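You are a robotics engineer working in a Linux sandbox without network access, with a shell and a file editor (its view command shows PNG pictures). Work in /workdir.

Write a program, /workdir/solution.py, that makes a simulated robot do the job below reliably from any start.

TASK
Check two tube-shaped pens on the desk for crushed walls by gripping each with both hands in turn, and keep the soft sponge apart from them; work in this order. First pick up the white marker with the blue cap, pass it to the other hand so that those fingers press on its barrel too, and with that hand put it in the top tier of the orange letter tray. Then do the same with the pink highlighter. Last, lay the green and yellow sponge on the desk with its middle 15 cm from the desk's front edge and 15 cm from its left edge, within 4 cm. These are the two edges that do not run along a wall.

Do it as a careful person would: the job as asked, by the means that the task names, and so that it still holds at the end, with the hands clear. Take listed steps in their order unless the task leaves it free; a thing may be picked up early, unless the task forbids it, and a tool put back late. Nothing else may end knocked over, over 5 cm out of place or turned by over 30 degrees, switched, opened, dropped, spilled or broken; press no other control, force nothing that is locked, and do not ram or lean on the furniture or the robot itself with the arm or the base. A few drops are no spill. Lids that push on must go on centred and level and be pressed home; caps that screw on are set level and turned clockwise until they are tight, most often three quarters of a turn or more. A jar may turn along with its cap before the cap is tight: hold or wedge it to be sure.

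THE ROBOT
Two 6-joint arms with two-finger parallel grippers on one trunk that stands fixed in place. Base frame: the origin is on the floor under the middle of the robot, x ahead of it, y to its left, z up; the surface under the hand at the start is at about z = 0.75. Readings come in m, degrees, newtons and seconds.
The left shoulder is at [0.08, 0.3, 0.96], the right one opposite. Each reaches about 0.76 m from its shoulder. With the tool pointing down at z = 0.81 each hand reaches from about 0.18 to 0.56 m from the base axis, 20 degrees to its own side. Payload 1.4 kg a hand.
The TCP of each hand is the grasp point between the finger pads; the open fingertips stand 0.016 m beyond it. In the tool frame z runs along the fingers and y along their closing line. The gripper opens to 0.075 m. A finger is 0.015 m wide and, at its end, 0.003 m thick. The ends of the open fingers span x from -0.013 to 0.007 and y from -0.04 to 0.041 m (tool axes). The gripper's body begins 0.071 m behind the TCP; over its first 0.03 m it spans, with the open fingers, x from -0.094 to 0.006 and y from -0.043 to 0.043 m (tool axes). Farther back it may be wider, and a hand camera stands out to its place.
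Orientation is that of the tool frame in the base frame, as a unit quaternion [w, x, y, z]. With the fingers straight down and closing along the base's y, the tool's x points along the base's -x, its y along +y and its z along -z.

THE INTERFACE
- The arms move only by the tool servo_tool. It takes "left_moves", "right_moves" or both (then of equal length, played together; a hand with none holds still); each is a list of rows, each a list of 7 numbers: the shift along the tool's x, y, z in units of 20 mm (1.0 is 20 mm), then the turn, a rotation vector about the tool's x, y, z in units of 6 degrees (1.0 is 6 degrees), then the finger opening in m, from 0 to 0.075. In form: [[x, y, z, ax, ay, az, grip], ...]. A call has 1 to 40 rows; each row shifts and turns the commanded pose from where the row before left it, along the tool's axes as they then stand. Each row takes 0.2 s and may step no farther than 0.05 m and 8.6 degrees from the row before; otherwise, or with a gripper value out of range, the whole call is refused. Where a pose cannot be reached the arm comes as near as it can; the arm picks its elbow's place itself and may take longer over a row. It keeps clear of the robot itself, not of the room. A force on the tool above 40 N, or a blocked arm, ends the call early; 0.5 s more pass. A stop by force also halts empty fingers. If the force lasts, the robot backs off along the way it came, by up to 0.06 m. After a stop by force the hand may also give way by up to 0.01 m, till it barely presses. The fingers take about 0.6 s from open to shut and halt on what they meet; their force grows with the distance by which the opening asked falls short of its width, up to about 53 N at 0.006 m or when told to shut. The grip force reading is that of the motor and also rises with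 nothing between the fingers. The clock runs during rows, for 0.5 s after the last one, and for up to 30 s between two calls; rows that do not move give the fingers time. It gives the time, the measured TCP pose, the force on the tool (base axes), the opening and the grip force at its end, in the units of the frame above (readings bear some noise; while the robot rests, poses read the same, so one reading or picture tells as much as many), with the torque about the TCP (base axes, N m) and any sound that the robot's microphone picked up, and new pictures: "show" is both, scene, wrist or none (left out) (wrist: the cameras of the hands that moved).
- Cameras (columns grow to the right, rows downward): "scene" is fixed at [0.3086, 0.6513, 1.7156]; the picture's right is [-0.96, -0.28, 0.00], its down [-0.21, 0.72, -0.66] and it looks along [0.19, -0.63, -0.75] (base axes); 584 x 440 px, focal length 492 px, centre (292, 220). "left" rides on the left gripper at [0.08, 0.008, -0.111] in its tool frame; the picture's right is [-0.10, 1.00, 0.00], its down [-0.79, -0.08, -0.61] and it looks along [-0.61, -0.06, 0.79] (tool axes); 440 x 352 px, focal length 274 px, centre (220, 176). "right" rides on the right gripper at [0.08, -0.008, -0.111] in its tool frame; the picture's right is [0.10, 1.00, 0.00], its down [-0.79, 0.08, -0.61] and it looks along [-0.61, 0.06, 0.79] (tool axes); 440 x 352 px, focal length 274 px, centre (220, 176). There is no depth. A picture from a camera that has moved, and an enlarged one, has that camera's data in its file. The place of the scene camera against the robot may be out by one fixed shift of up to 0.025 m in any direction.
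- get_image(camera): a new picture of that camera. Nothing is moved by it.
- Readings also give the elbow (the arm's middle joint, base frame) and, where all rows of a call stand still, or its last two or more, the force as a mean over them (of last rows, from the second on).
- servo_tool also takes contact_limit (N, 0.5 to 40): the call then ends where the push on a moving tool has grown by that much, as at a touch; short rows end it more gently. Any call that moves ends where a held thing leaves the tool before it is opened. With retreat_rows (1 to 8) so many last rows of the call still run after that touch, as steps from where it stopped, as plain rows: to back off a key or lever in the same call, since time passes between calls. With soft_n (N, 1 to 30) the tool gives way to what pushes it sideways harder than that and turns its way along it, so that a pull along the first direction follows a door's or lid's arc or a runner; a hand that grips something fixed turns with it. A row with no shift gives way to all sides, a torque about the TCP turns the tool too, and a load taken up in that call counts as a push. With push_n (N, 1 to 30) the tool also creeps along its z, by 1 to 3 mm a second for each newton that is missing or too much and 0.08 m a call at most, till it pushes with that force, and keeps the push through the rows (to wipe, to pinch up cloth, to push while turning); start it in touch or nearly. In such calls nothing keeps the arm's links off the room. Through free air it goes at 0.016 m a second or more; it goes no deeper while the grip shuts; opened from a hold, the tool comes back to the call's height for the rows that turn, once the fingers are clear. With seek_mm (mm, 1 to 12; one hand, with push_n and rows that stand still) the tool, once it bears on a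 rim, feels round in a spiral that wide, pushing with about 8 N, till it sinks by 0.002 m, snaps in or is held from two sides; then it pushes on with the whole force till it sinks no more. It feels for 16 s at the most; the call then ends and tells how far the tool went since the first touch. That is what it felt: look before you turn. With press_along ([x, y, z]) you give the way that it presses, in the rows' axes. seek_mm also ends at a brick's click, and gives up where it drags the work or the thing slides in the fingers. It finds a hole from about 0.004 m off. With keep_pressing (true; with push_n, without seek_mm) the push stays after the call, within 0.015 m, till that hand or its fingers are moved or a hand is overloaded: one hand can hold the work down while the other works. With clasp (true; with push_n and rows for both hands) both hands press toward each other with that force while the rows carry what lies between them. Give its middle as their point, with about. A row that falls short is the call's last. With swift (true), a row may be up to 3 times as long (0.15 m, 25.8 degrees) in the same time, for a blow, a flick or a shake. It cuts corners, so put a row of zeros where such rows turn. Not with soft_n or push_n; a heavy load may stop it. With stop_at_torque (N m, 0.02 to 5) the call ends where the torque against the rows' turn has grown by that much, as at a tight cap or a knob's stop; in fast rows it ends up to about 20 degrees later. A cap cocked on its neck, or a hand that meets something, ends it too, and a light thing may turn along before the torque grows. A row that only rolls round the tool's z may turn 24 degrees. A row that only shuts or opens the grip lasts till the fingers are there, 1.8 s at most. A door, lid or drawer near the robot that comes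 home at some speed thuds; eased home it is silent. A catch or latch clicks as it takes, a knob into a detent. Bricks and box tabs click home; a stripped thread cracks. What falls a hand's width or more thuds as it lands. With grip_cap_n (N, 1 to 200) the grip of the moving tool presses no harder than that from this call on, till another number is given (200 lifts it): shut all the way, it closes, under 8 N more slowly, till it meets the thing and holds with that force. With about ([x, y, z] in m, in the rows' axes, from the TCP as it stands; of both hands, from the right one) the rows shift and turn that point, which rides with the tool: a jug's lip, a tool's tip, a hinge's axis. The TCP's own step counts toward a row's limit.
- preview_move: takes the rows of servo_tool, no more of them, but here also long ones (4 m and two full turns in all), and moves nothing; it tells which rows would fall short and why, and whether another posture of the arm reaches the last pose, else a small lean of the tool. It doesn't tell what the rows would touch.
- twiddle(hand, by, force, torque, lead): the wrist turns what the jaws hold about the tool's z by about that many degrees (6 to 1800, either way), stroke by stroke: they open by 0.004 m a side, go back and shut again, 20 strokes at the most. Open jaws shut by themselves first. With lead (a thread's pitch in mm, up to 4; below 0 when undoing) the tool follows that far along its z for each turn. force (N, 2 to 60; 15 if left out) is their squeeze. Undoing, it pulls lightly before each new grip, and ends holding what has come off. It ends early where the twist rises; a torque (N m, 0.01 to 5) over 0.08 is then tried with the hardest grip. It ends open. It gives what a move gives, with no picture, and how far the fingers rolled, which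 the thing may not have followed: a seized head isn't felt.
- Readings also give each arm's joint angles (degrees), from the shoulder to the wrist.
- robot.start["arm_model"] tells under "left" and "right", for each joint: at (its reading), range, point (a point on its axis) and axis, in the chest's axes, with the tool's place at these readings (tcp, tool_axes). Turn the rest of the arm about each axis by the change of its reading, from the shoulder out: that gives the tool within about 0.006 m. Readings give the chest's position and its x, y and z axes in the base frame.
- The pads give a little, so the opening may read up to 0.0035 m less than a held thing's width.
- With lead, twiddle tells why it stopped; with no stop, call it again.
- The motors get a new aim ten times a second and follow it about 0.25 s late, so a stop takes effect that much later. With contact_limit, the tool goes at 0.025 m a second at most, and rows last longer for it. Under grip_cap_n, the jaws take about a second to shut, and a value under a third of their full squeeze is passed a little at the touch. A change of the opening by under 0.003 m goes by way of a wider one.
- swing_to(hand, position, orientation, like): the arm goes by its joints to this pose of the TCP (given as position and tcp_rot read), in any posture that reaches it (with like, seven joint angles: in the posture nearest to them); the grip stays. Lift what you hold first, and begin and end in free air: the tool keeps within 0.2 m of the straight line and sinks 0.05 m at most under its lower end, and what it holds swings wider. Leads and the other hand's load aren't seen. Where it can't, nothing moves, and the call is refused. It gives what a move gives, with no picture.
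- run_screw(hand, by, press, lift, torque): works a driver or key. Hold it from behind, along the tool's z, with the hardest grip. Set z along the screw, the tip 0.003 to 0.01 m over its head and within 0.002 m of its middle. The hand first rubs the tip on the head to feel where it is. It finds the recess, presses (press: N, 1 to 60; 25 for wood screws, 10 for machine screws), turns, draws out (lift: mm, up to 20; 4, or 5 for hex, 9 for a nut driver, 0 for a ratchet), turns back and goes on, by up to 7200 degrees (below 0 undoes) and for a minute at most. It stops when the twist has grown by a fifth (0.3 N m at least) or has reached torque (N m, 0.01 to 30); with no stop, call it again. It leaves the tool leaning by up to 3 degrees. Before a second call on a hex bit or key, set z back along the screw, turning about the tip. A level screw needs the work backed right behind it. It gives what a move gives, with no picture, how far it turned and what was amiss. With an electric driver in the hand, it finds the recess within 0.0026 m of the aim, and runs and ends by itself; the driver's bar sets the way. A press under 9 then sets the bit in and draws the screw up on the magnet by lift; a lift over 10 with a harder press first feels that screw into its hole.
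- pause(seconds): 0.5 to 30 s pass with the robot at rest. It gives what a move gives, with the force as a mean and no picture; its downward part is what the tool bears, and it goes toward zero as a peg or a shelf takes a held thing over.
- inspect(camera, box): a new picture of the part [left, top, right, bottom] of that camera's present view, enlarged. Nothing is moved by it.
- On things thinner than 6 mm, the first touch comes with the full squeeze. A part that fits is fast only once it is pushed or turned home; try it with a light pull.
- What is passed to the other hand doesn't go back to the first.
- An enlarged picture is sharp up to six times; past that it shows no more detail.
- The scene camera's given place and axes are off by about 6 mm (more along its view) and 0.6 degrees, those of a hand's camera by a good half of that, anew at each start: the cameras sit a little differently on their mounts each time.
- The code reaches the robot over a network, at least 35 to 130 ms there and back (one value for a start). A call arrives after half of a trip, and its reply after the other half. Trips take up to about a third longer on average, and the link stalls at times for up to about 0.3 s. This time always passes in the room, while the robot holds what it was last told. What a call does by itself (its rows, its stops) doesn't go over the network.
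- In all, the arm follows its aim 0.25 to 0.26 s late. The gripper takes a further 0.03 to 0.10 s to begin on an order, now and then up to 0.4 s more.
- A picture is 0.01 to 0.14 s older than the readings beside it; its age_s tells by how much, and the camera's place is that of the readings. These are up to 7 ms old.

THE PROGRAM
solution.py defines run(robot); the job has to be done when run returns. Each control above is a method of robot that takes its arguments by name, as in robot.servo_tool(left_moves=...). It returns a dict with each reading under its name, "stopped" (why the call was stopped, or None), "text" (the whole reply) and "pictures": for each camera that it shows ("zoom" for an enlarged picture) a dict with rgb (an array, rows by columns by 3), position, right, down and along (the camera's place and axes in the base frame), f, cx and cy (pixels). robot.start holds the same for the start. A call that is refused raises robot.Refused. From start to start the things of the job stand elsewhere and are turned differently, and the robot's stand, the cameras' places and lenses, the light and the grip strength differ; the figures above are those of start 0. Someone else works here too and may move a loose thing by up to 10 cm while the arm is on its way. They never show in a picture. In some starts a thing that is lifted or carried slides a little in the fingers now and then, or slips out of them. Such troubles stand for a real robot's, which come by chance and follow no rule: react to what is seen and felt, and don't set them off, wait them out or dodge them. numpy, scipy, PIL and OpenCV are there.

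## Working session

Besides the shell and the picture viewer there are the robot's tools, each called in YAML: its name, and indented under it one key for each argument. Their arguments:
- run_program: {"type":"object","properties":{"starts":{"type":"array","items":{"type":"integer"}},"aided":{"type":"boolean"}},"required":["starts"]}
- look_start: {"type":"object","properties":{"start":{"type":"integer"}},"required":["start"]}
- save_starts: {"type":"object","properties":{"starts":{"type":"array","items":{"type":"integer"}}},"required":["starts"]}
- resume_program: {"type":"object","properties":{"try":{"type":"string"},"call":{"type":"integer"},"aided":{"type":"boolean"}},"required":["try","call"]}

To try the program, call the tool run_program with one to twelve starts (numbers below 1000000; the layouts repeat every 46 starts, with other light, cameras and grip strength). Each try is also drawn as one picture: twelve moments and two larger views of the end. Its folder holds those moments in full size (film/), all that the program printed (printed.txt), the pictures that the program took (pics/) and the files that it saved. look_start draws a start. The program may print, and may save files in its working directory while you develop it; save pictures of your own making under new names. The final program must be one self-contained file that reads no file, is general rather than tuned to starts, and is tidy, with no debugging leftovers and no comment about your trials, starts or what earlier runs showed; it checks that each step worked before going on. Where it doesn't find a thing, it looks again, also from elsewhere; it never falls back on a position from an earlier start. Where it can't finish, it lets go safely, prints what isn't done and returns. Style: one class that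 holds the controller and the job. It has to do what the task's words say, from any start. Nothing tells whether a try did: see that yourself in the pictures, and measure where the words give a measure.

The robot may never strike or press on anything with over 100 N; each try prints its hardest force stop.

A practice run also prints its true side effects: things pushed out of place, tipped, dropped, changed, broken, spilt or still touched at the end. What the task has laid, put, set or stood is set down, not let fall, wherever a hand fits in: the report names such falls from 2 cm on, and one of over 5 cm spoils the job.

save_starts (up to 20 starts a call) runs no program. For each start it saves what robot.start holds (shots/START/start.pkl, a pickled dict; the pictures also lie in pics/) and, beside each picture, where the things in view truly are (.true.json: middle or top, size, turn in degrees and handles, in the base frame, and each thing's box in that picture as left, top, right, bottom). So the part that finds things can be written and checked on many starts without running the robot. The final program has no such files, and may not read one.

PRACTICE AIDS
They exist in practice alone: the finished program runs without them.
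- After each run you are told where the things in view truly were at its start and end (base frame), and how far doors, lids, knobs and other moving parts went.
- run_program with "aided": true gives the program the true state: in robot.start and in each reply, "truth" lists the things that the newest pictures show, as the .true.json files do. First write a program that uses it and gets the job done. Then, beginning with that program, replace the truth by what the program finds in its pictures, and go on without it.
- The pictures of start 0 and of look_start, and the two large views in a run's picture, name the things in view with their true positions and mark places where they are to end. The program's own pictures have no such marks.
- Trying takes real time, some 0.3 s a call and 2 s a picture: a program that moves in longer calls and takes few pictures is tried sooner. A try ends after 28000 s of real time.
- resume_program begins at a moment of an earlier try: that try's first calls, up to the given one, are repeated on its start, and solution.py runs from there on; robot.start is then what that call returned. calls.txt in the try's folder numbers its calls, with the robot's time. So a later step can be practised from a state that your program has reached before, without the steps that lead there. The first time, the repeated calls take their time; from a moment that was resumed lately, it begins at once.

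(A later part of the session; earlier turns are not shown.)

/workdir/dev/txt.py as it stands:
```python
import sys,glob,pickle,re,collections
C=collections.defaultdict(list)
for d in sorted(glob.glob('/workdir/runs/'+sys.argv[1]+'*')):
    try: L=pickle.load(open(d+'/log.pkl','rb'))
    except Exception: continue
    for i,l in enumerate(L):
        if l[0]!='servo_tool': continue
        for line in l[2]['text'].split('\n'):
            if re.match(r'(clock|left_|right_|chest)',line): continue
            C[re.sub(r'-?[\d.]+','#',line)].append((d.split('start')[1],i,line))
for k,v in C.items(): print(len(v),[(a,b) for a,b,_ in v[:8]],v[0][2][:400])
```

run_program:
  starts: [2,6,34,4,5,9]
  aided: true

```text
start 2: the program ran to its end; ended at 359 s after 172 calls; force stops 0; side effects: none; picture: runs/015_start2/film.png
truly, at the start (base frame, m): marker pen middle [0.576, -0.132, 0.759], turned 1.0 degrees; third letter tray top [0.781, 0.233, 0.934], turned -46.0 degrees; highlighter middle [0.289, -0.161, 0.758], turned -162.0 degrees; sponge middle [0.449, 0.032, 0.766]; eraser middle [0.392, -0.364, 0.756], turned -45.0 degrees; lower front tray link middle [0.645, 0.1, 0.825], turned to 0.0 degrees (shut 0.0, open 39.0); upper front tray link middle [0.699, 0.152, 0.914], turned to 0.0 degrees (shut 0.0, open 39.0); three-tier letter tray middle [0.675, 0.128, 0.784], turned -46.0 degrees; second tray tier middle [0.744, 0.196, 0.856], turned to 0.0 degrees (shut 0.0, open 39.0); lower rear tray link middle [0.767, 0.219, 0.825], turned to 0.0 degrees (shut 0.0, open 39.0); third tray tier middle [0.797, 0.248, 0.945], turned to 0.0 degrees (shut 0.0, open 39.0); upper rear tray link middle [0.821, 0.272, 0.914], turned to 0.0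 degrees (shut 0.0, open 39.0); voucher file cover middle [0.818, -0.282, 0.752], turned to -0.0 degrees (shut 101.0, open 0.0)
truly, at the end (base frame, m): marker pen middle [0.768, 0.153, 0.942], turned 19.0 degrees; third letter tray top [0.781, 0.233, 0.934], turned -45.0 degrees; highlighter middle [0.728, 0.204, 0.942], turned 26.0 degrees; sponge middle [0.336, -0.23, 0.766]
truly, parts that move: lower front tray link turns from 0 (shut) to 39 (open) degrees: 0 at the start, 0 to 0 on the way, 0 at the end; upper front tray link turns from 0 (shut) to 39 (open) degrees: 0 at the start, 0 to 0 on the way, 0 at the end; second tray tier turns from 0 (shut) to 39 (open) degrees: 0 at the start, 0 to 0 on the way, 0 at the end; lower rear tray link turns from 0 (shut) to 39 (open) degrees: 0 at the start, 0 to 0 on the way, 0 at the end; third tray tier turns from 0 (shut) to 39 (open) degrees: 0 at the start, 0 to 0 on the way, 0 at the end; upper rear tray link turns from 0 (shut) to 39 (open) degrees: 0 at the start, 0 to 0 on the way, 0 at the end; voucher file cover turns from 101 (shut) to 0 (open) degrees: -0 at the start, -0 to -0 on the way, -0 at the end; bill file cover turns from 101 (shut) to 0 (open) degrees: -0 at the start, -0 to -0 on the way, -0 at the end
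All done.

start 6: the program ran to its end; ended at 265 s after 134 calls; force stops 0; side effects: none; picture: runs/015_start6/film.png
truly, at the start (base frame, m): marker pen middle [0.508, -0.148, 0.759], turned -171.0 degrees; third letter tray top [0.811, 0.274, 0.934], turned -46.0 degrees; highlighter middle [0.351, -0.205, 0.758], turned -47.0 degrees; sponge middle [0.414, -0.014, 0.766]; eraser middle [0.422, -0.323, 0.756], turned -45.0 degrees; lower front tray link middle [0.675, 0.141, 0.825], turned to 0.0 degrees (shut 0.0, open 39.0); upper front tray link middle [0.728, 0.193, 0.914], turned to 0.0 degrees (shut 0.0, open 39.0); three-tier letter tray middle [0.704, 0.169, 0.784], turned -46.0 degrees; second tray tier middle [0.774, 0.237, 0.856], turned to 0.0 degrees (shut 0.0, open 39.0); lower rear tray link middle [0.797, 0.26, 0.825], turned to 0.0 degrees (shut 0.0, open 39.0); third tray tier middle [0.827, 0.289, 0.945], turned to 0.0 degrees (shut 0.0, open 39.0)
truly, at the end (base frame, m): marker pen middle [0.776, 0.203, 0.944], turned 21.0 degrees; third letter tray top [0.811, 0.274, 0.934], turned -46.0 degrees; highlighter middle [0.783, 0.239, 0.942], turned 35.0 degrees; sponge middle [0.355, -0.182, 0.766]; desk top top [0.929, -0.271, 0.75], turned -45.0 degrees
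truly, parts that move: lower front tray link turns from 0 (shut) to 39 (open) degrees: 0 at the start, 0 to 0 on the way, 0 at the end; upper front tray link turns from 0 (shut) to 39 (open) degrees: 0 at the start, 0 to 0 on the way, 0 at the end; second tray tier turns from 0 (shut) to 39 (open) degrees: 0 at the start, 0 to 0 on the way, 0 at the end; lower rear tray link turns from 0 (shut) to 39 (open) degrees: 0 at the start, 0 to 0 on the way, 0 at the end; third tray tier turns from 0 (shut) to 39 (open) degrees: 0 at the start, 0 to 0 on the way, 0 at the end; voucher file cover turns from 101 (shut) to 0 (open) degrees: -0 at the start, -0 to -0 on the way, -0 at the end; upper rear tray link turns from 0 (shut) to 39 (open) degrees: 0 at the start, 0 to 0 on the way, 0 at the end; bill file cover turns from 101 (shut) to 0 (open) degrees: -0 at the start, -0 to -0 on the way, -0 at the end
All done.

start 34: the program ran to its end; ended at 446 s after 209 calls; force stops 0; side effects: none; picture: runs/015_start34/film.png
truly, at the start (base frame, m): marker pen middle [0.689, -0.015, 0.759], turned 168.0 degrees; third letter tray top [0.623, 0.491, 0.934], turned -1.0 degrees; highlighter middle [0.581, -0.091, 0.758], turned -78.0 degrees; sponge middle [0.525, 0.035, 0.766]; lower front tray link middle [0.621, 0.301, 0.825], turned to 0.0 degrees (shut 0.0, open 39.0); upper front tray link middle [0.622, 0.375, 0.914], turned to 0.0 degrees (shut 0.0, open 39.0); three-tier letter tray middle [0.621, 0.342, 0.784], turned -1.0 degrees; second tray tier middle [0.622, 0.439, 0.856], turned to 0.0 degrees (shut 0.0, open 39.0); lower rear tray link middle [0.622, 0.472, 0.825], turned to 0.0 degrees (shut 0.0, open 39.0); third tray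 tier middle [0.623, 0.513, 0.945], turned to 0.0 degrees (shut 0.0, open 39.0); upper rear tray link middle [0.623, 0.546, 0.914], turned to 0.0 degrees (shut 0.0, open 39.0); eraser middle [0.77, -0.206, 0.756], turned 0.0 degrees
truly, at the end (base frame, m): marker pen middle [0.677, 0.415, 0.944], turned 60.0 degrees; third letter tray top [0.623, 0.491, 0.934], turned -1.0 degrees; highlighter middle [0.622, 0.444, 0.942], turned 75.0 degrees; sponge middle [0.592, -0.077, 0.766]
truly, parts that move: lower front tray link turns from 0 (shut) to 39 (open) degrees: 0 at the start, 0 to 0 on the way, 0 at the end; upper front tray link turns from 0 (shut) to 39 (open) degrees: 0 at the start, 0 to 0 on the way, 0 at the end; second tray tier turns from 0 (shut) to 39 (open) degrees: 0 at the start, 0 to 0 on the way, 0 at the end; lower rear tray link turns from 0 (shut) to 39 (open) degrees: 0 at the start, 0 to 0 on the way, 0 at the end; third tray tier turns from 0 (shut) to 39 (open) degrees: 0 at the start, 0 to 0 on the way, 0 at the end; upper rear tray link turns from 0 (shut) to 39 (open) degrees: 0 at the start, 0 to 0 on the way, 0 at the end; voucher file cover turns from 101 (shut) to 0 (open) degrees: -0 at the start, -0 to -0 on the way, -0 at the end; bill file cover turns from 101 (shut) to 0 (open) degrees: -0 at the start, -0 to -0 on the way, -0 at the end
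All done.

start 4: the program ran to its end; ended at 265 s after 125 calls; force stops 0; side effects: none; picture: runs/015_start4/film.png
truly, at the start (base frame, m): marker pen middle [0.511, -0.182, 0.759], turned -8.0 degrees; third letter tray top [0.797, 0.199, 0.934], turned -46.0 degrees; highlighter middle [0.387, -0.193, 0.758], turned -49.0 degrees; sponge middle [0.4, 0.001, 0.766]; desk top top [0.929, -0.271, 0.75], turned -45.0 degrees; eraser middle [0.408, -0.398, 0.756], turned -45.0 degrees; lower front tray link middle [0.661, 0.066, 0.825], turned to 0.0 degrees (shut 0.0, open 39.0); upper front tray link middle [0.714, 0.118, 0.914], turned to 0.0 degrees (shut 0.0, open 39.0); three-tier letter tray middle [0.69, 0.094, 0.784], turned -46.0 degrees; second tray tier middle [0.759, 0.162, 0.856], turned to 0.0 degrees (shut 0.0, open 39.0); lower rear tray link middle [0.783, 0.186, 0.825], turned to 0.0 degrees (shut 0.0, open 39.0); third tray tier middle [0.813, 0.215, 0.945], turned to 0.0 degrees (shut 0.0, open 39.0); upper rear tray link middle [0.836, 0.238, 0.914], turned to 0.0 degrees (shut 0.0, open 39.0)
truly, at the end (base frame, m): marker pen middle [0.769, 0.107, 0.942], turned 11.0 degrees; third letter tray top [0.797, 0.199, 0.934], turned -45.0 degrees; highlighter middle [0.737, 0.157, 0.943], turned 27.0 degrees; sponge middle [0.363, -0.186, 0.766]; desk top top [0.929, -0.271, 0.75], turned -45.0 degrees; eraser middle [0.408, -0.398, 0.756], turned -45.0 degrees
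truly, parts that move: lower front tray link turns from 0 (shut) to 39 (open) degrees: 0 at the start, 0 to 0 on the way, 0 at the end; upper front tray link turns from 0 (shut) to 39 (open) degrees: 0 at the start, 0 to 0 on the way, 0 at the end; second tray tier turns from 0 (shut) to 39 (open) degrees: 0 at the start, 0 to 0 on the way, 0 at the end; lower rear tray link turns from 0 (shut) to 39 (open) degrees: 0 at the start, 0 to 0 on the way, 0 at the end; third tray tier turns from 0 (shut) to 39 (open) degrees: 0 at the start, 0 to 0 on the way, 0 at the end; upper rear tray link turns from 0 (shut) to 39 (open) degrees: 0 at the start, 0 to 0 on the way, 0 at the end; voucher file cover turns from 101 (shut) to 0 (open) degrees: -0 at the start, -0 to -0 on the way, -0 at the end; bill file cover turns from 101 (shut) to 0 (open) degrees: -0 at the start, -0 to -0 on the way, -0 at the end
All done.

start 5: the program ran to its end; ended at 278 s after 128 calls; force stops 0; side effects: none; picture: runs/015_start5/film.png
truly, at the start (base frame, m): marker pen middle [0.456, -0.233, 0.759], turned -61.0 degrees; third letter tray top [0.763, 0.166, 0.934], turned -46.0 degrees; highlighter middle [0.398, -0.334, 0.758], turned -105.0 degrees; sponge middle [0.482, -0.133, 0.766]; desk top top [0.894, -0.306, 0.75], turned -45.0 degrees; eraser middle [0.375, -0.431, 0.756], turned -45.0 degrees; upper front tray link middle [0.681, 0.085, 0.914], turned to 0.0 degrees (shut 0.0, open 39.0); lower front tray link middle [0.628, 0.032, 0.825], turned to 0.0 degrees (shut 0.0, open 39.0); second tray tier middle [0.726, 0.129, 0.856], turned to 0.0 degrees (shut 0.0, open 39.0); three-tier letter tray middle [0.657, 0.061, 0.784], turned -46.0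 degrees; lower rear tray link middle [0.75, 0.152, 0.825], turned to 0.0 degrees (shut 0.0, open 39.0); third tray tier middle [0.779, 0.181, 0.945], turned to 0.0 degrees (shut 0.0, open 39.0); upper rear tray link middle [0.803, 0.205, 0.914], turned to 0.0 degrees (shut 0.0, open 39.0); voucher file cover middle [0.818, -0.282, 0.752], turned to -0.0 degrees (shut 101.0, open 0.0)
truly, at the end (base frame, m): marker pen middle [0.747, 0.081, 0.942], turned 21.0 degrees; third letter tray top [0.763, 0.166, 0.934], turned -46.0 degrees; highlighter middle [0.698, 0.128, 0.942], turned 27.0 degrees; sponge middle [0.325, -0.231, 0.766]; desk top top [0.894, -0.306, 0.75], turned -45.0 degrees; eraser middle [0.375, -0.431, 0.756], turned -45.0 degrees
truly, parts that move: upper front tray link turns from 0 (shut) to 39 (open) degrees: 0 at the start, 0 to 0 on the way, 0 at the end; lower front tray link turns from 0 (shut) to 39 (open) degrees: 0 at the start, 0 to 0 on the way, 0 at the end; second tray tier turns from 0 (shut) to 39 (open) degrees: 0 at the start, 0 to 0 on the way, 0 at the end; lower rear tray link turns from 0 (shut) to 39 (open) degrees: 0 at the start, 0 to 0 on the way, 0 at the end; third tray tier turns from 0 (shut) to 39 (open) degrees: 0 at the start, 0 to 0 on the way, 0 at the end; upper rear tray link turns from 0 (shut) to 39 (open) degrees: 0 at the start, 0 to 0 on the way, 0 at the end; voucher file cover turns from 101 (shut) to 0 (open) degrees: -0 at the start, -0 to -0 on the way, -0 at the end; bill file cover turns from 101 (shut) to 0 (open) degrees: -0 at the start, -0 to -0 on the way, -0 at the end
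All done.

start 9: the program ran to its end; ended at 258 s after 130 calls; force stops 0; side effects: none; picture: runs/015_start9/film.png
truly, at the start (base frame, m): marker pen middle [0.494, -0.199, 0.759], turned -78.0 degrees; third letter tray top [0.783, 0.16, 0.934], turned -46.0 degrees; highlighter middle [0.257, -0.201, 0.758], turned 62.0 degrees; sponge middle [0.394, -0.064, 0.766]; desk top top [0.894, -0.377, 0.75], turned -45.0 degrees; eraser middle [0.395, -0.437, 0.756], turned -45.0 degrees; lower front tray link middle [0.648, 0.027, 0.825], turned to 0.0 degrees (shut 0.0, open 39.0); upper front tray link middle [0.701, 0.079, 0.914], turned to 0.0 degrees (shut 0.0, open 39.0); second tray tier middle [0.746, 0.123, 0.856], turned to 0.0 degrees (shut 0.0, open 39.0); three-tier letter tray middle [0.677, 0.056, 0.784], turned -46.0 degrees; lower rear tray link middle [0.77, 0.147, 0.825], turned to 0.0 degrees (shut 0.0, open 39.0); third tray tier middle [0.799, 0.176, 0.945], turned to 0.0 degrees (shut 0.0, open 39.0); upper rear tray link middle [0.823, 0.199, 0.914], turned to 0.0 degrees (shut 0.0, open 39.0); voucher file cover middle [0.818, -0.353, 0.752], turned to -0.0 degrees (shut 101.0, open 0.0)
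truly, at the end (base frame, m): marker pen middle [0.752, 0.077, 0.944], turned 9.0 degrees; third letter tray top [0.783, 0.16, 0.934], turned -46.0 degrees; highlighter middle [0.734, 0.14, 0.943], turned 24.0 degrees; sponge middle [0.326, -0.292, 0.766]; desk top top [0.894, -0.377, 0.75], turned -45.0 degrees; eraser middle [0.395, -0.437, 0.756], turned -45.0 degrees
truly, parts that move: lower front tray link turns from 0 (shut) to 39 (open) degrees: 0 at the start, 0 to 0 on the way, 0 at the end; upper front tray link turns from 0 (shut) to 39 (open) degrees: 0 at the start, 0 to 0 on the way, 0 at the end; second tray tier turns from 0 (shut) to 39 (open) degrees: 0 at the start, 0 to 0 on the way, 0 at the end; lower rear tray link turns from 0 (shut) to 39 (open) degrees: 0 at the start, 0 to 0 on the way, 0 at the end; third tray tier turns from 0 (shut) to 39 (open) degrees: 0 at the start, 0 to 0 on the way, 0 at the end; upper rear tray link turns from 0 (shut) to 39 (open) degrees: 0 at the start, 0 to 0 on the way, 0 at the end; voucher file cover turns from 101 (shut) to 0 (open) degrees: -0 at the start, -0 to -0 on the way, -0 at the end; bill file cover turns from 101 (shut) to 0 (open) degrees: -0 at the start, -0 to -0 on the way, -0 at the end
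All done.
```

```bash
cd /workdir; python dev/sum.py 015; python dev/txt.py 015 | grep -v "joints allow\|stops so far"
```

```text
015_start2 L2 359s m[-66 -47   8] h[-58  17   8] tray0 sponge[ 8 -3 16] 
015_start4 L4 265s m[-85 -45   8] h[-72  13   9] tray0 sponge[-4 -3 16] 
015_start5 L5 277s m[-71 -50   8] h[-73  18   8] tray0 sponge[  1 -12  16] 
015_start6 L6 265s m[-74 -27  10] h[-44  -6   8] tray0 sponge[-13  -6  16] 
015_start9 L9 257s m[-80 -38  10] h[-49  20   9] tray0 sponge[-6 -4 16] 
015_start34 L34 445s m[-75 -55  10] h[-47   0   8] tray0 sponge[-1 -6 16] 
2 [('2', 66), ('2', 132)] left hand out of reach, approached as far as the arm can: row 1 (row 1: the arm can't take that pose from this posture; short by 0.0 m and 5.0 degrees)
```

```bash
cd /workdir && wc -l src/*.py && cat src/a_head.py src/b_robot.py
```

```text
  167 src/a_head.py
  148 src/b_robot.py
  297 src/c_vision.py
  622 src/d_job.py
 1234 total
"""Pass two pens from hand to hand into a letter tray's top tier, then lay a sponge aside.

Lengths are in metres and angles in degrees. A pose is a 4 x 4 matrix, in the base
frame unless it is named otherwise; the geometry helpers also take stacks of poses.
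"""
import re
from contextlib import suppress
from functools import cache
from types import SimpleNamespace

import cv2
import numpy as np
from numpy.linalg import inv, norm
from scipy.spatial import KDTree
from scipy.spatial.distance import cdist
from scipy.spatial.transform import Rotation


# ---------------------------------------------------------------- geometry

def shift(x=0.0, y=0.0, z=0.0):
    offset = np.stack(np.broadcast_arrays(x, y, z), -1)
    pose = np.tile(np.eye(4), offset.shape[:-1] + (1, 1))
    pose[..., :3, 3] = offset
    return pose


def turn(axis, angle):
    i, j = {"x": (1, 2), "y": (2, 0), "z": (0, 1)}[axis]
    angle = np.radians(angle)
    pose = np.tile(np.eye(4), np.shape(angle) + (1, 1))
    pose[..., i, i] = pose[..., j, j] = np.cos(angle)
    pose[..., j, i], pose[..., i, j] = np.sin(angle), -np.sin(angle)
    return pose


def from_vector(vector):
    """The pose given by a shift and a rotation vector."""
    pose = shift(*vector[:3])
    pose[:3, :3] = cv2.Rodrigues(np.radians(vector[3:]))[0]
    return pose


def to_vector(pose):
    return np.r_[pose[:3, 3], Rotation.from_matrix(pose[:3, :3]).as_rotvec(degrees=True)]


def near(pose, other, distance, angle=360):
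    miss = to_vector(inv(pose) @ other)
    return norm(miss[:3]) < distance and norm(miss[3:]) < angle


def between(poses, step):
    """Poses that lead straight from each of these to the next, a step or 8 degrees at a time."""
    path = []
    for start, end in zip(poses, poses[1:]):
        way = to_vector(inv(start) @ end)
        count = int(max(norm(way[:3]) / step, norm(way[3:]) / 8)) + 1
        path += [start @ from_vector(way * (k + 1) / count) for k in range(count)]
    return path


def origin(pose):
    return pose[..., :3, 3]


def heading(pose):
    return np.degrees(np.arctan2(pose[..., 1, 0], pose[..., 0, 0]))


def levelled(pose):
    return shift(*origin(pose)) @ turn("z", heading(pose))


def carry(pose, points):
    """Points given in a frame, expressed in that frame's parent."""
    return points @ np.swapaxes(pose[..., :3, :3], -1, -2) + pose[..., None, :3, 3]


def grid(*axes):
    """Every combination of the given values, one flat array for each axis."""
    return [a.ravel() for a in np.meshgrid(*axes, indexing="ij")]


def ramp(value, zero, one):
    return np.clip((value - zero) / (one - zero), 0, 1)


def box_distance(points, half):
    beyond = np.abs(points) - half
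    return norm(np.maximum(beyond, 0), axis=-1) + np.minimum(beyond.max(-1), 0)


def tube(*rings):
    """Corner points of a round body along x, from (x, radius) pairs."""
    around = np.linspace(0, 2 * np.pi, 24, endpoint=False)
    return np.array([[x, r * np.cos(a), r * np.sin(a)] for x, r in rings for a in around])


def slab(half_x, half_y, bottom, top, radius):
    """Corner points of a level block with rounded upright edges."""
    around = np.radians(np.arange(7.5, 360, 15))
    rim = np.c_[np.cos(around), np.sin(around)]
    rim = np.sign(rim) * [half_x - radius, half_y - radius] + radius * rim
    return np.array([[x, y, z] for x, y in rim for z in (bottom, top)])


# -------------------------------------------------------------- the things

DESK_Z = 0.75
SPONGE_FROM_EDGES = 0.15

# The tray's frame: the middle of the top tier's floor, x from the open front to the back.
TIER_HALF = np.array([0.178, 0.127])
TIER_WALL = 0.063
TIER_RAMP = 0.05
TIER_STEP = np.array([0.075, 0.0, 0.089])
TIER = np.array([[x, y, z] for y in (-TIER_HALF[1], TIER_HALF[1]) for x, z in (
    (-TIER_HALF[0], -0.003), (-TIER_HALF[0], 0.005), (TIER_RAMP - TIER_HALF[0], TIER_WALL),
    (TIER_HALF[0], TIER_WALL), (TIER_HALF[0], -0.003))])

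# Each thing is a set of convex, coloured parts and is told by its key colour. "rest" is the
# height of its frame over what it lies on. A pen's x runs from its tail to its cap, and
# "holds" are two places on its barrel that leave room for both hands.
THINGS = {
    "marker": SimpleNamespace(
        key="blue", rest=0.009, half=(0.0675, 0.009, 0.009), holds=(-0.041, 0.003), parts=[
            (tube((-0.0675, 0.0083), (-0.0585, 0.0083)), "blue"),
            (tube((-0.0585, 0.0086), (0.0222, 0.0086)), "white"),
            (tube((0.0222, 0.0088), (0.059, 0.0085), (0.065, 0.0065), (0.0675, 0.003)), "blue")]),
    "highlighter": SimpleNamespace(
        key="pink", rest=0.0083, half=(0.061, 0.0085, 0.0085), holds=(-0.038, 0.003), parts=[
            (tube((-0.061, 0.008), (-0.052, 0.008)), "white"),
            (tube((-0.052, 0.008), (0.017, 0.008)), "pink"),
            (tube((0.017, 0.0083), (0.0198, 0.0083)), "white"),
            (tube((0.0198, 0.0084), (0.057, 0.0084), (0.061, 0.006)), "pink")]),
    "sponge": SimpleNamespace(
        key="green", rest=0.016, half=(0.045, 0.03, 0.016), parts=[
            (slab(0.045, 0.03, -0.016, 0.008, 0.008), "yellow"),
            (slab(0.045, 0.03, 0.008, 0.016, 0.008), "green")]),
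    "tray": SimpleNamespace(
        key="orange", rest=0.184, parts=[(TIER - k * TIER_STEP, "orange") for k in range(3)]),
}
PENS = ("marker", "highlighter")


def boxes(name, pose):
    """A thing as boxes to keep clear of: (pose, half size, whether things are laid on it)."""
    if name == "desk":
        return [(pose @ shift(z=-1), (9, 9, 1), True)]
    if name != "tray":
        return [(pose, THINGS[name].half, False)]
    (x, y), z = TIER_HALF, TIER_WALL / 2
    slope = turn("y", -np.degrees(np.arctan2(TIER_WALL, TIER_RAMP)))
    parts = [(shift(z=-0.002), (x, y, 0.002), True), (shift(x, 0, z), (0.002, y, z), False)]
    for side in (0.002 - y, y - 0.002):
        parts += [(shift(TIER_RAMP / 2, side, z), (x - TIER_RAMP / 2, 0.003, z), False),
                  (shift(TIER_RAMP / 2 - x, side, z) @ slope, (0.04, 0.003, 0.004), False)]
    return [(pose @ shift(*-tier * TIER_STEP) @ part, half, bears)
            for tier in range(3) for part, half, bears in parts]


def filling(name):
    """Rows of x, y, z and radius of spheres that fill a pen or the sponge."""
    x, y, radius = THINGS[name].half
    return np.array([[u, v, 0, radius] for u in np.linspace(radius - x, x - radius, 9)
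                     for v in {radius - y, y - radius}])

# --------------------------------------------------------------- the robot

SIDE = {"left": 1, "right": -1}
OPEN = 0.075
ROW_UNITS = np.repeat([0.02, 6], 3)
DOWN = np.diag([-1.0, 1.0, -1.0, 1.0])
WRIST = np.array([-0.0436, 0.0, -0.1665])
UPPER_ARM, FOREARM, WRIST_LINK, SHOULDER_OFFSET = 0.264, 0.2523, 0.074, 0.02
# Joints: swing, shoulder, elbow, wrist pitch, wrist yaw, roll. A nearly straight arm sways,
# so the elbow is kept bent.
LEAST_BEND = 23
JOINT_LOW = np.array([-140, -85, 26, -74, -88, -118])
JOINT_HIGH = np.array([140, 118, 160, 101, 88, 118])
JOINT_LAG = np.array([0.2, 0.85, 0.55, 0.45, 0.25, 0.4])
# A finger's sections: z, where it begins in x (it ends at FINGER_FRONT), its thickness.
FINGER = ((0.016, -0.005, 0.003), (0.006, -0.013, 0.005), (-0.006, -0.022, 0.008),
          (-0.018, -0.033, 0.013), (-0.031, -0.044, 0.02), (-0.042, -0.059, 0.027),
          (-0.05, -0.093, 0.027), (-0.062, -0.093, 0.027))
FINGER_FRONT = 0.007
TRUNK = [(shift(0, 0, 0.79), (0.165, 0.44, 0.07), False),
         (shift(0, 0, 1.3), (0.05, 0.05, 0.45), False)]


def read_pose(reading, hand):
    w, x, y, z = reading[hand + "_tcp_rot"]
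    pose = shift(*reading[hand + "_position"])
    pose[:3, :3] = Rotation.from_quat([x, y, z, w]).as_matrix()
    return pose


def arm_base(hand):
    return np.array([0.06, 0.3 * SIDE[hand], 0.96])


def joints_for(hand, pose):
    """The joint angles that give a tool pose; out of reach, those that come nearest."""
    x, y, z = np.moveaxis(carry(pose, WRIST[None])[..., 0, :] - arm_base(hand), -1, 0)
    swing = np.degrees(np.arctan2(y, x))
    local = turn("z", -swing) @ pose
    lean = np.pi - np.arctan2(local[..., 0, 2], -local[..., 2, 2])
    local = turn("y", -np.degrees(lean)) @ local
    yaw = np.arctan2(-local[..., 1, 2], local[..., 2, 2])
    roll = np.arctan2(-local[..., 0, 1], local[..., 0, 0])
    out = np.hypot(x, y) - SHOULDER_OFFSET - WRIST_LINK * np.sin(lean)
    up = z - WRIST_LINK * np.cos(lean)
    elbow = np.arccos(np.clip((out ** 2 + up ** 2 - UPPER_ARM ** 2 - FOREARM ** 2)
                              / (2 * UPPER_ARM * FOREARM), -1, np.cos(np.radians(LEAST_BEND))))
    shoulder = np.arctan2(out, up) - np.arctan2(FOREARM * np.sin(elbow),
                                                UPPER_ARM + FOREARM * np.cos(elbow))
    angles = np.degrees([shoulder, elbow, lean - shoulder - elbow, yaw, roll])
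    return np.stack([swing, *angles], -1)


def link_poses(hand, joints):
    """The frames of upper arm, forearm, wrist link and tool."""
    q = np.moveaxis(np.asarray(joints, float), -1, 0)
    upper = shift(*arm_base(hand)) @ turn("z", q[0]) @ shift(SHOULDER_OFFSET) @ turn("y", q[1])
    fore = upper @ shift(z=UPPER_ARM) @ turn("y", q[2])
    wrist = fore @ shift(z=FOREARM) @ turn("y", q[3])
    tool = wrist @ shift(z=WRIST_LINK) @ turn("x", q[4]) @ turn("z", q[5]) @ shift(*-WRIST)
    return upper, fore, wrist, tool


def pose_for(hand, joints):
    return link_poses(hand, joints)[-1]


def joint_room(hand, pose):
    """How many degrees the joint nearest to an end of its range has left."""
    joints = joints_for(hand, pose)
    return np.minimum(joints - JOINT_LOW, JOINT_HIGH - joints).min(-1)


def hand_spheres(hand, width):
    """Rows of x, y, z and radius that cover fingers, gripper and camera, in the tool's frame."""
    rows = []
    for z, back, thick in FINGER:
        radius = min(thick / 2, 0.006)
        count = int((FINGER_FRONT - back) / 0.014) + 2
        for x in np.linspace(back + radius, FINGER_FRONT - radius, count):
            rows += [[x, side * (width / 2 + y), z - radius, radius]
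                     for side in (-1, 1) for y in {radius, thick - radius}]
    rows += [[x, y, -0.073, 0.012] for x in np.linspace(-0.083, -0.005, 5)
             for y in np.linspace(-0.032, 0.032, 4)]
    rows += [[WRIST[0], 0, z, 0.031] for z in np.arange(-0.1, -0.19, -0.02)]
    rows += [[x, 0.008 * SIDE[hand], -0.12, 0.008] for x in np.arange(-0.01, 0.075, 0.013)]
    return np.array(rows + [[0.088, 0.008 * SIDE[hand], -0.12, 0.018]])


def arm_spheres(hand, pose, width):
    """Centres and radii of spheres that cover a whole arm with its tool at a pose."""
    upper, fore, wrist, _ = link_poses(hand, joints_for(hand, pose))
    groups = [
        (pose, hand_spheres(hand, width)),
        (wrist, np.array([[0, 0, 0, 0.046], [-0.03, 0, 0.035, 0.036],
                          [-0.06, 0, WRIST_LINK, 0.042]])),
        (fore, np.array([[-0.015, 0, z, 0.045] for z in np.linspace(0.02, 0.21, 6)])),
        (upper, np.array([[0, 0, z, 0.04] for z in np.linspace(0, UPPER_ARM, 7)]))]
    return (np.concatenate([carry(frame, rows[:, :3]) for frame, rows in groups], -2),
            np.concatenate([rows[:, 3] for _, rows in groups]))


def grasp(pitch, depth):
    """The tool's pose on a thing that lies along x, with the fingertips a depth under its axis.

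    With a pitch, the fingers point ahead along x and the camera comes down behind them.
    """
    angle = np.radians(pitch)
    past = (depth - 0.009 * np.sin(angle)) / np.cos(angle)
    return turn("y", -pitch) @ DOWN @ shift(0.002, 0, past - FINGER[0][0])


def grasps(name, use):
    """Grips on a lying thing, in its own frame: the tool's pose open and shut, and a cost.

    To "give" a pen, the hand leaves its tail free. To "put" it in the tray, the fingers point
    along it. To "move" a thing, any grip will do, even a skew one that shutting squares up.
    """
    thing = THINGS[name]
    skew = lean = 0.0
    if use == "give":
        flip, pitch = np.transpose([(0, 0), (0, 8), (0, 15), (180, 15), (180, 22), (180, 30),
                                    (180, 38), (180, 45)])
        along, cost = thing.holds[1], 3e-4 * np.abs(pitch - flip / 6)
    elif use == "put":
        flip, pitch = grid([0, 180], [40, 46])
        along, cost = np.where(flip, *thing.holds[::-1]), 5e-5 * flip - 3e-3 * pitch
    else:
        span, slack = (0.045, 25) if name in PENS else (0.015, 7)
        along, flip, pitch, skew, lean = grid(np.linspace(-span, span, 5), [0, 180],
                                              np.arange(0, 46, 9), [-slack, 0, slack], [-12, 0, 12])
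        cost = 0.01 * np.abs(along) / span + 2e-4 * pitch + 0.015 * (skew != 0) + 0.02 * (lean != 0)
    place, tool = shift(along) @ turn("z", flip), grasp(pitch, min(thing.rest - 0.001, 0.011))
    return place @ turn("z", skew) @ turn("x", lean) @ tool, place @ tool, cost


def parked(hand, swing):
    """The tool's pose with the arm folded up and swung out to its side."""
    return pose_for(hand, [swing * SIDE[hand], -34, 100, 69, 0, 0])


def retreats(hand, pose):
    """A tool pose, and the reachable ones that lie back along the tool, inward and above it."""
    inward = np.r_[(arm_base(hand) - origin(pose))[:2], 0]
    back, nearer, up = grid([0, 0.06], [0, 0.08, 0.18], [0, 0.05, 0.1, 0.17, 0.25])
    poses = shift(*np.outer(inward / norm(inward), nearer)) @ shift(z=up) @ pose @ shift(z=-back)
    return poses[(joint_room(hand, poses) > 0) | (back + nearer + up == 0)]
```

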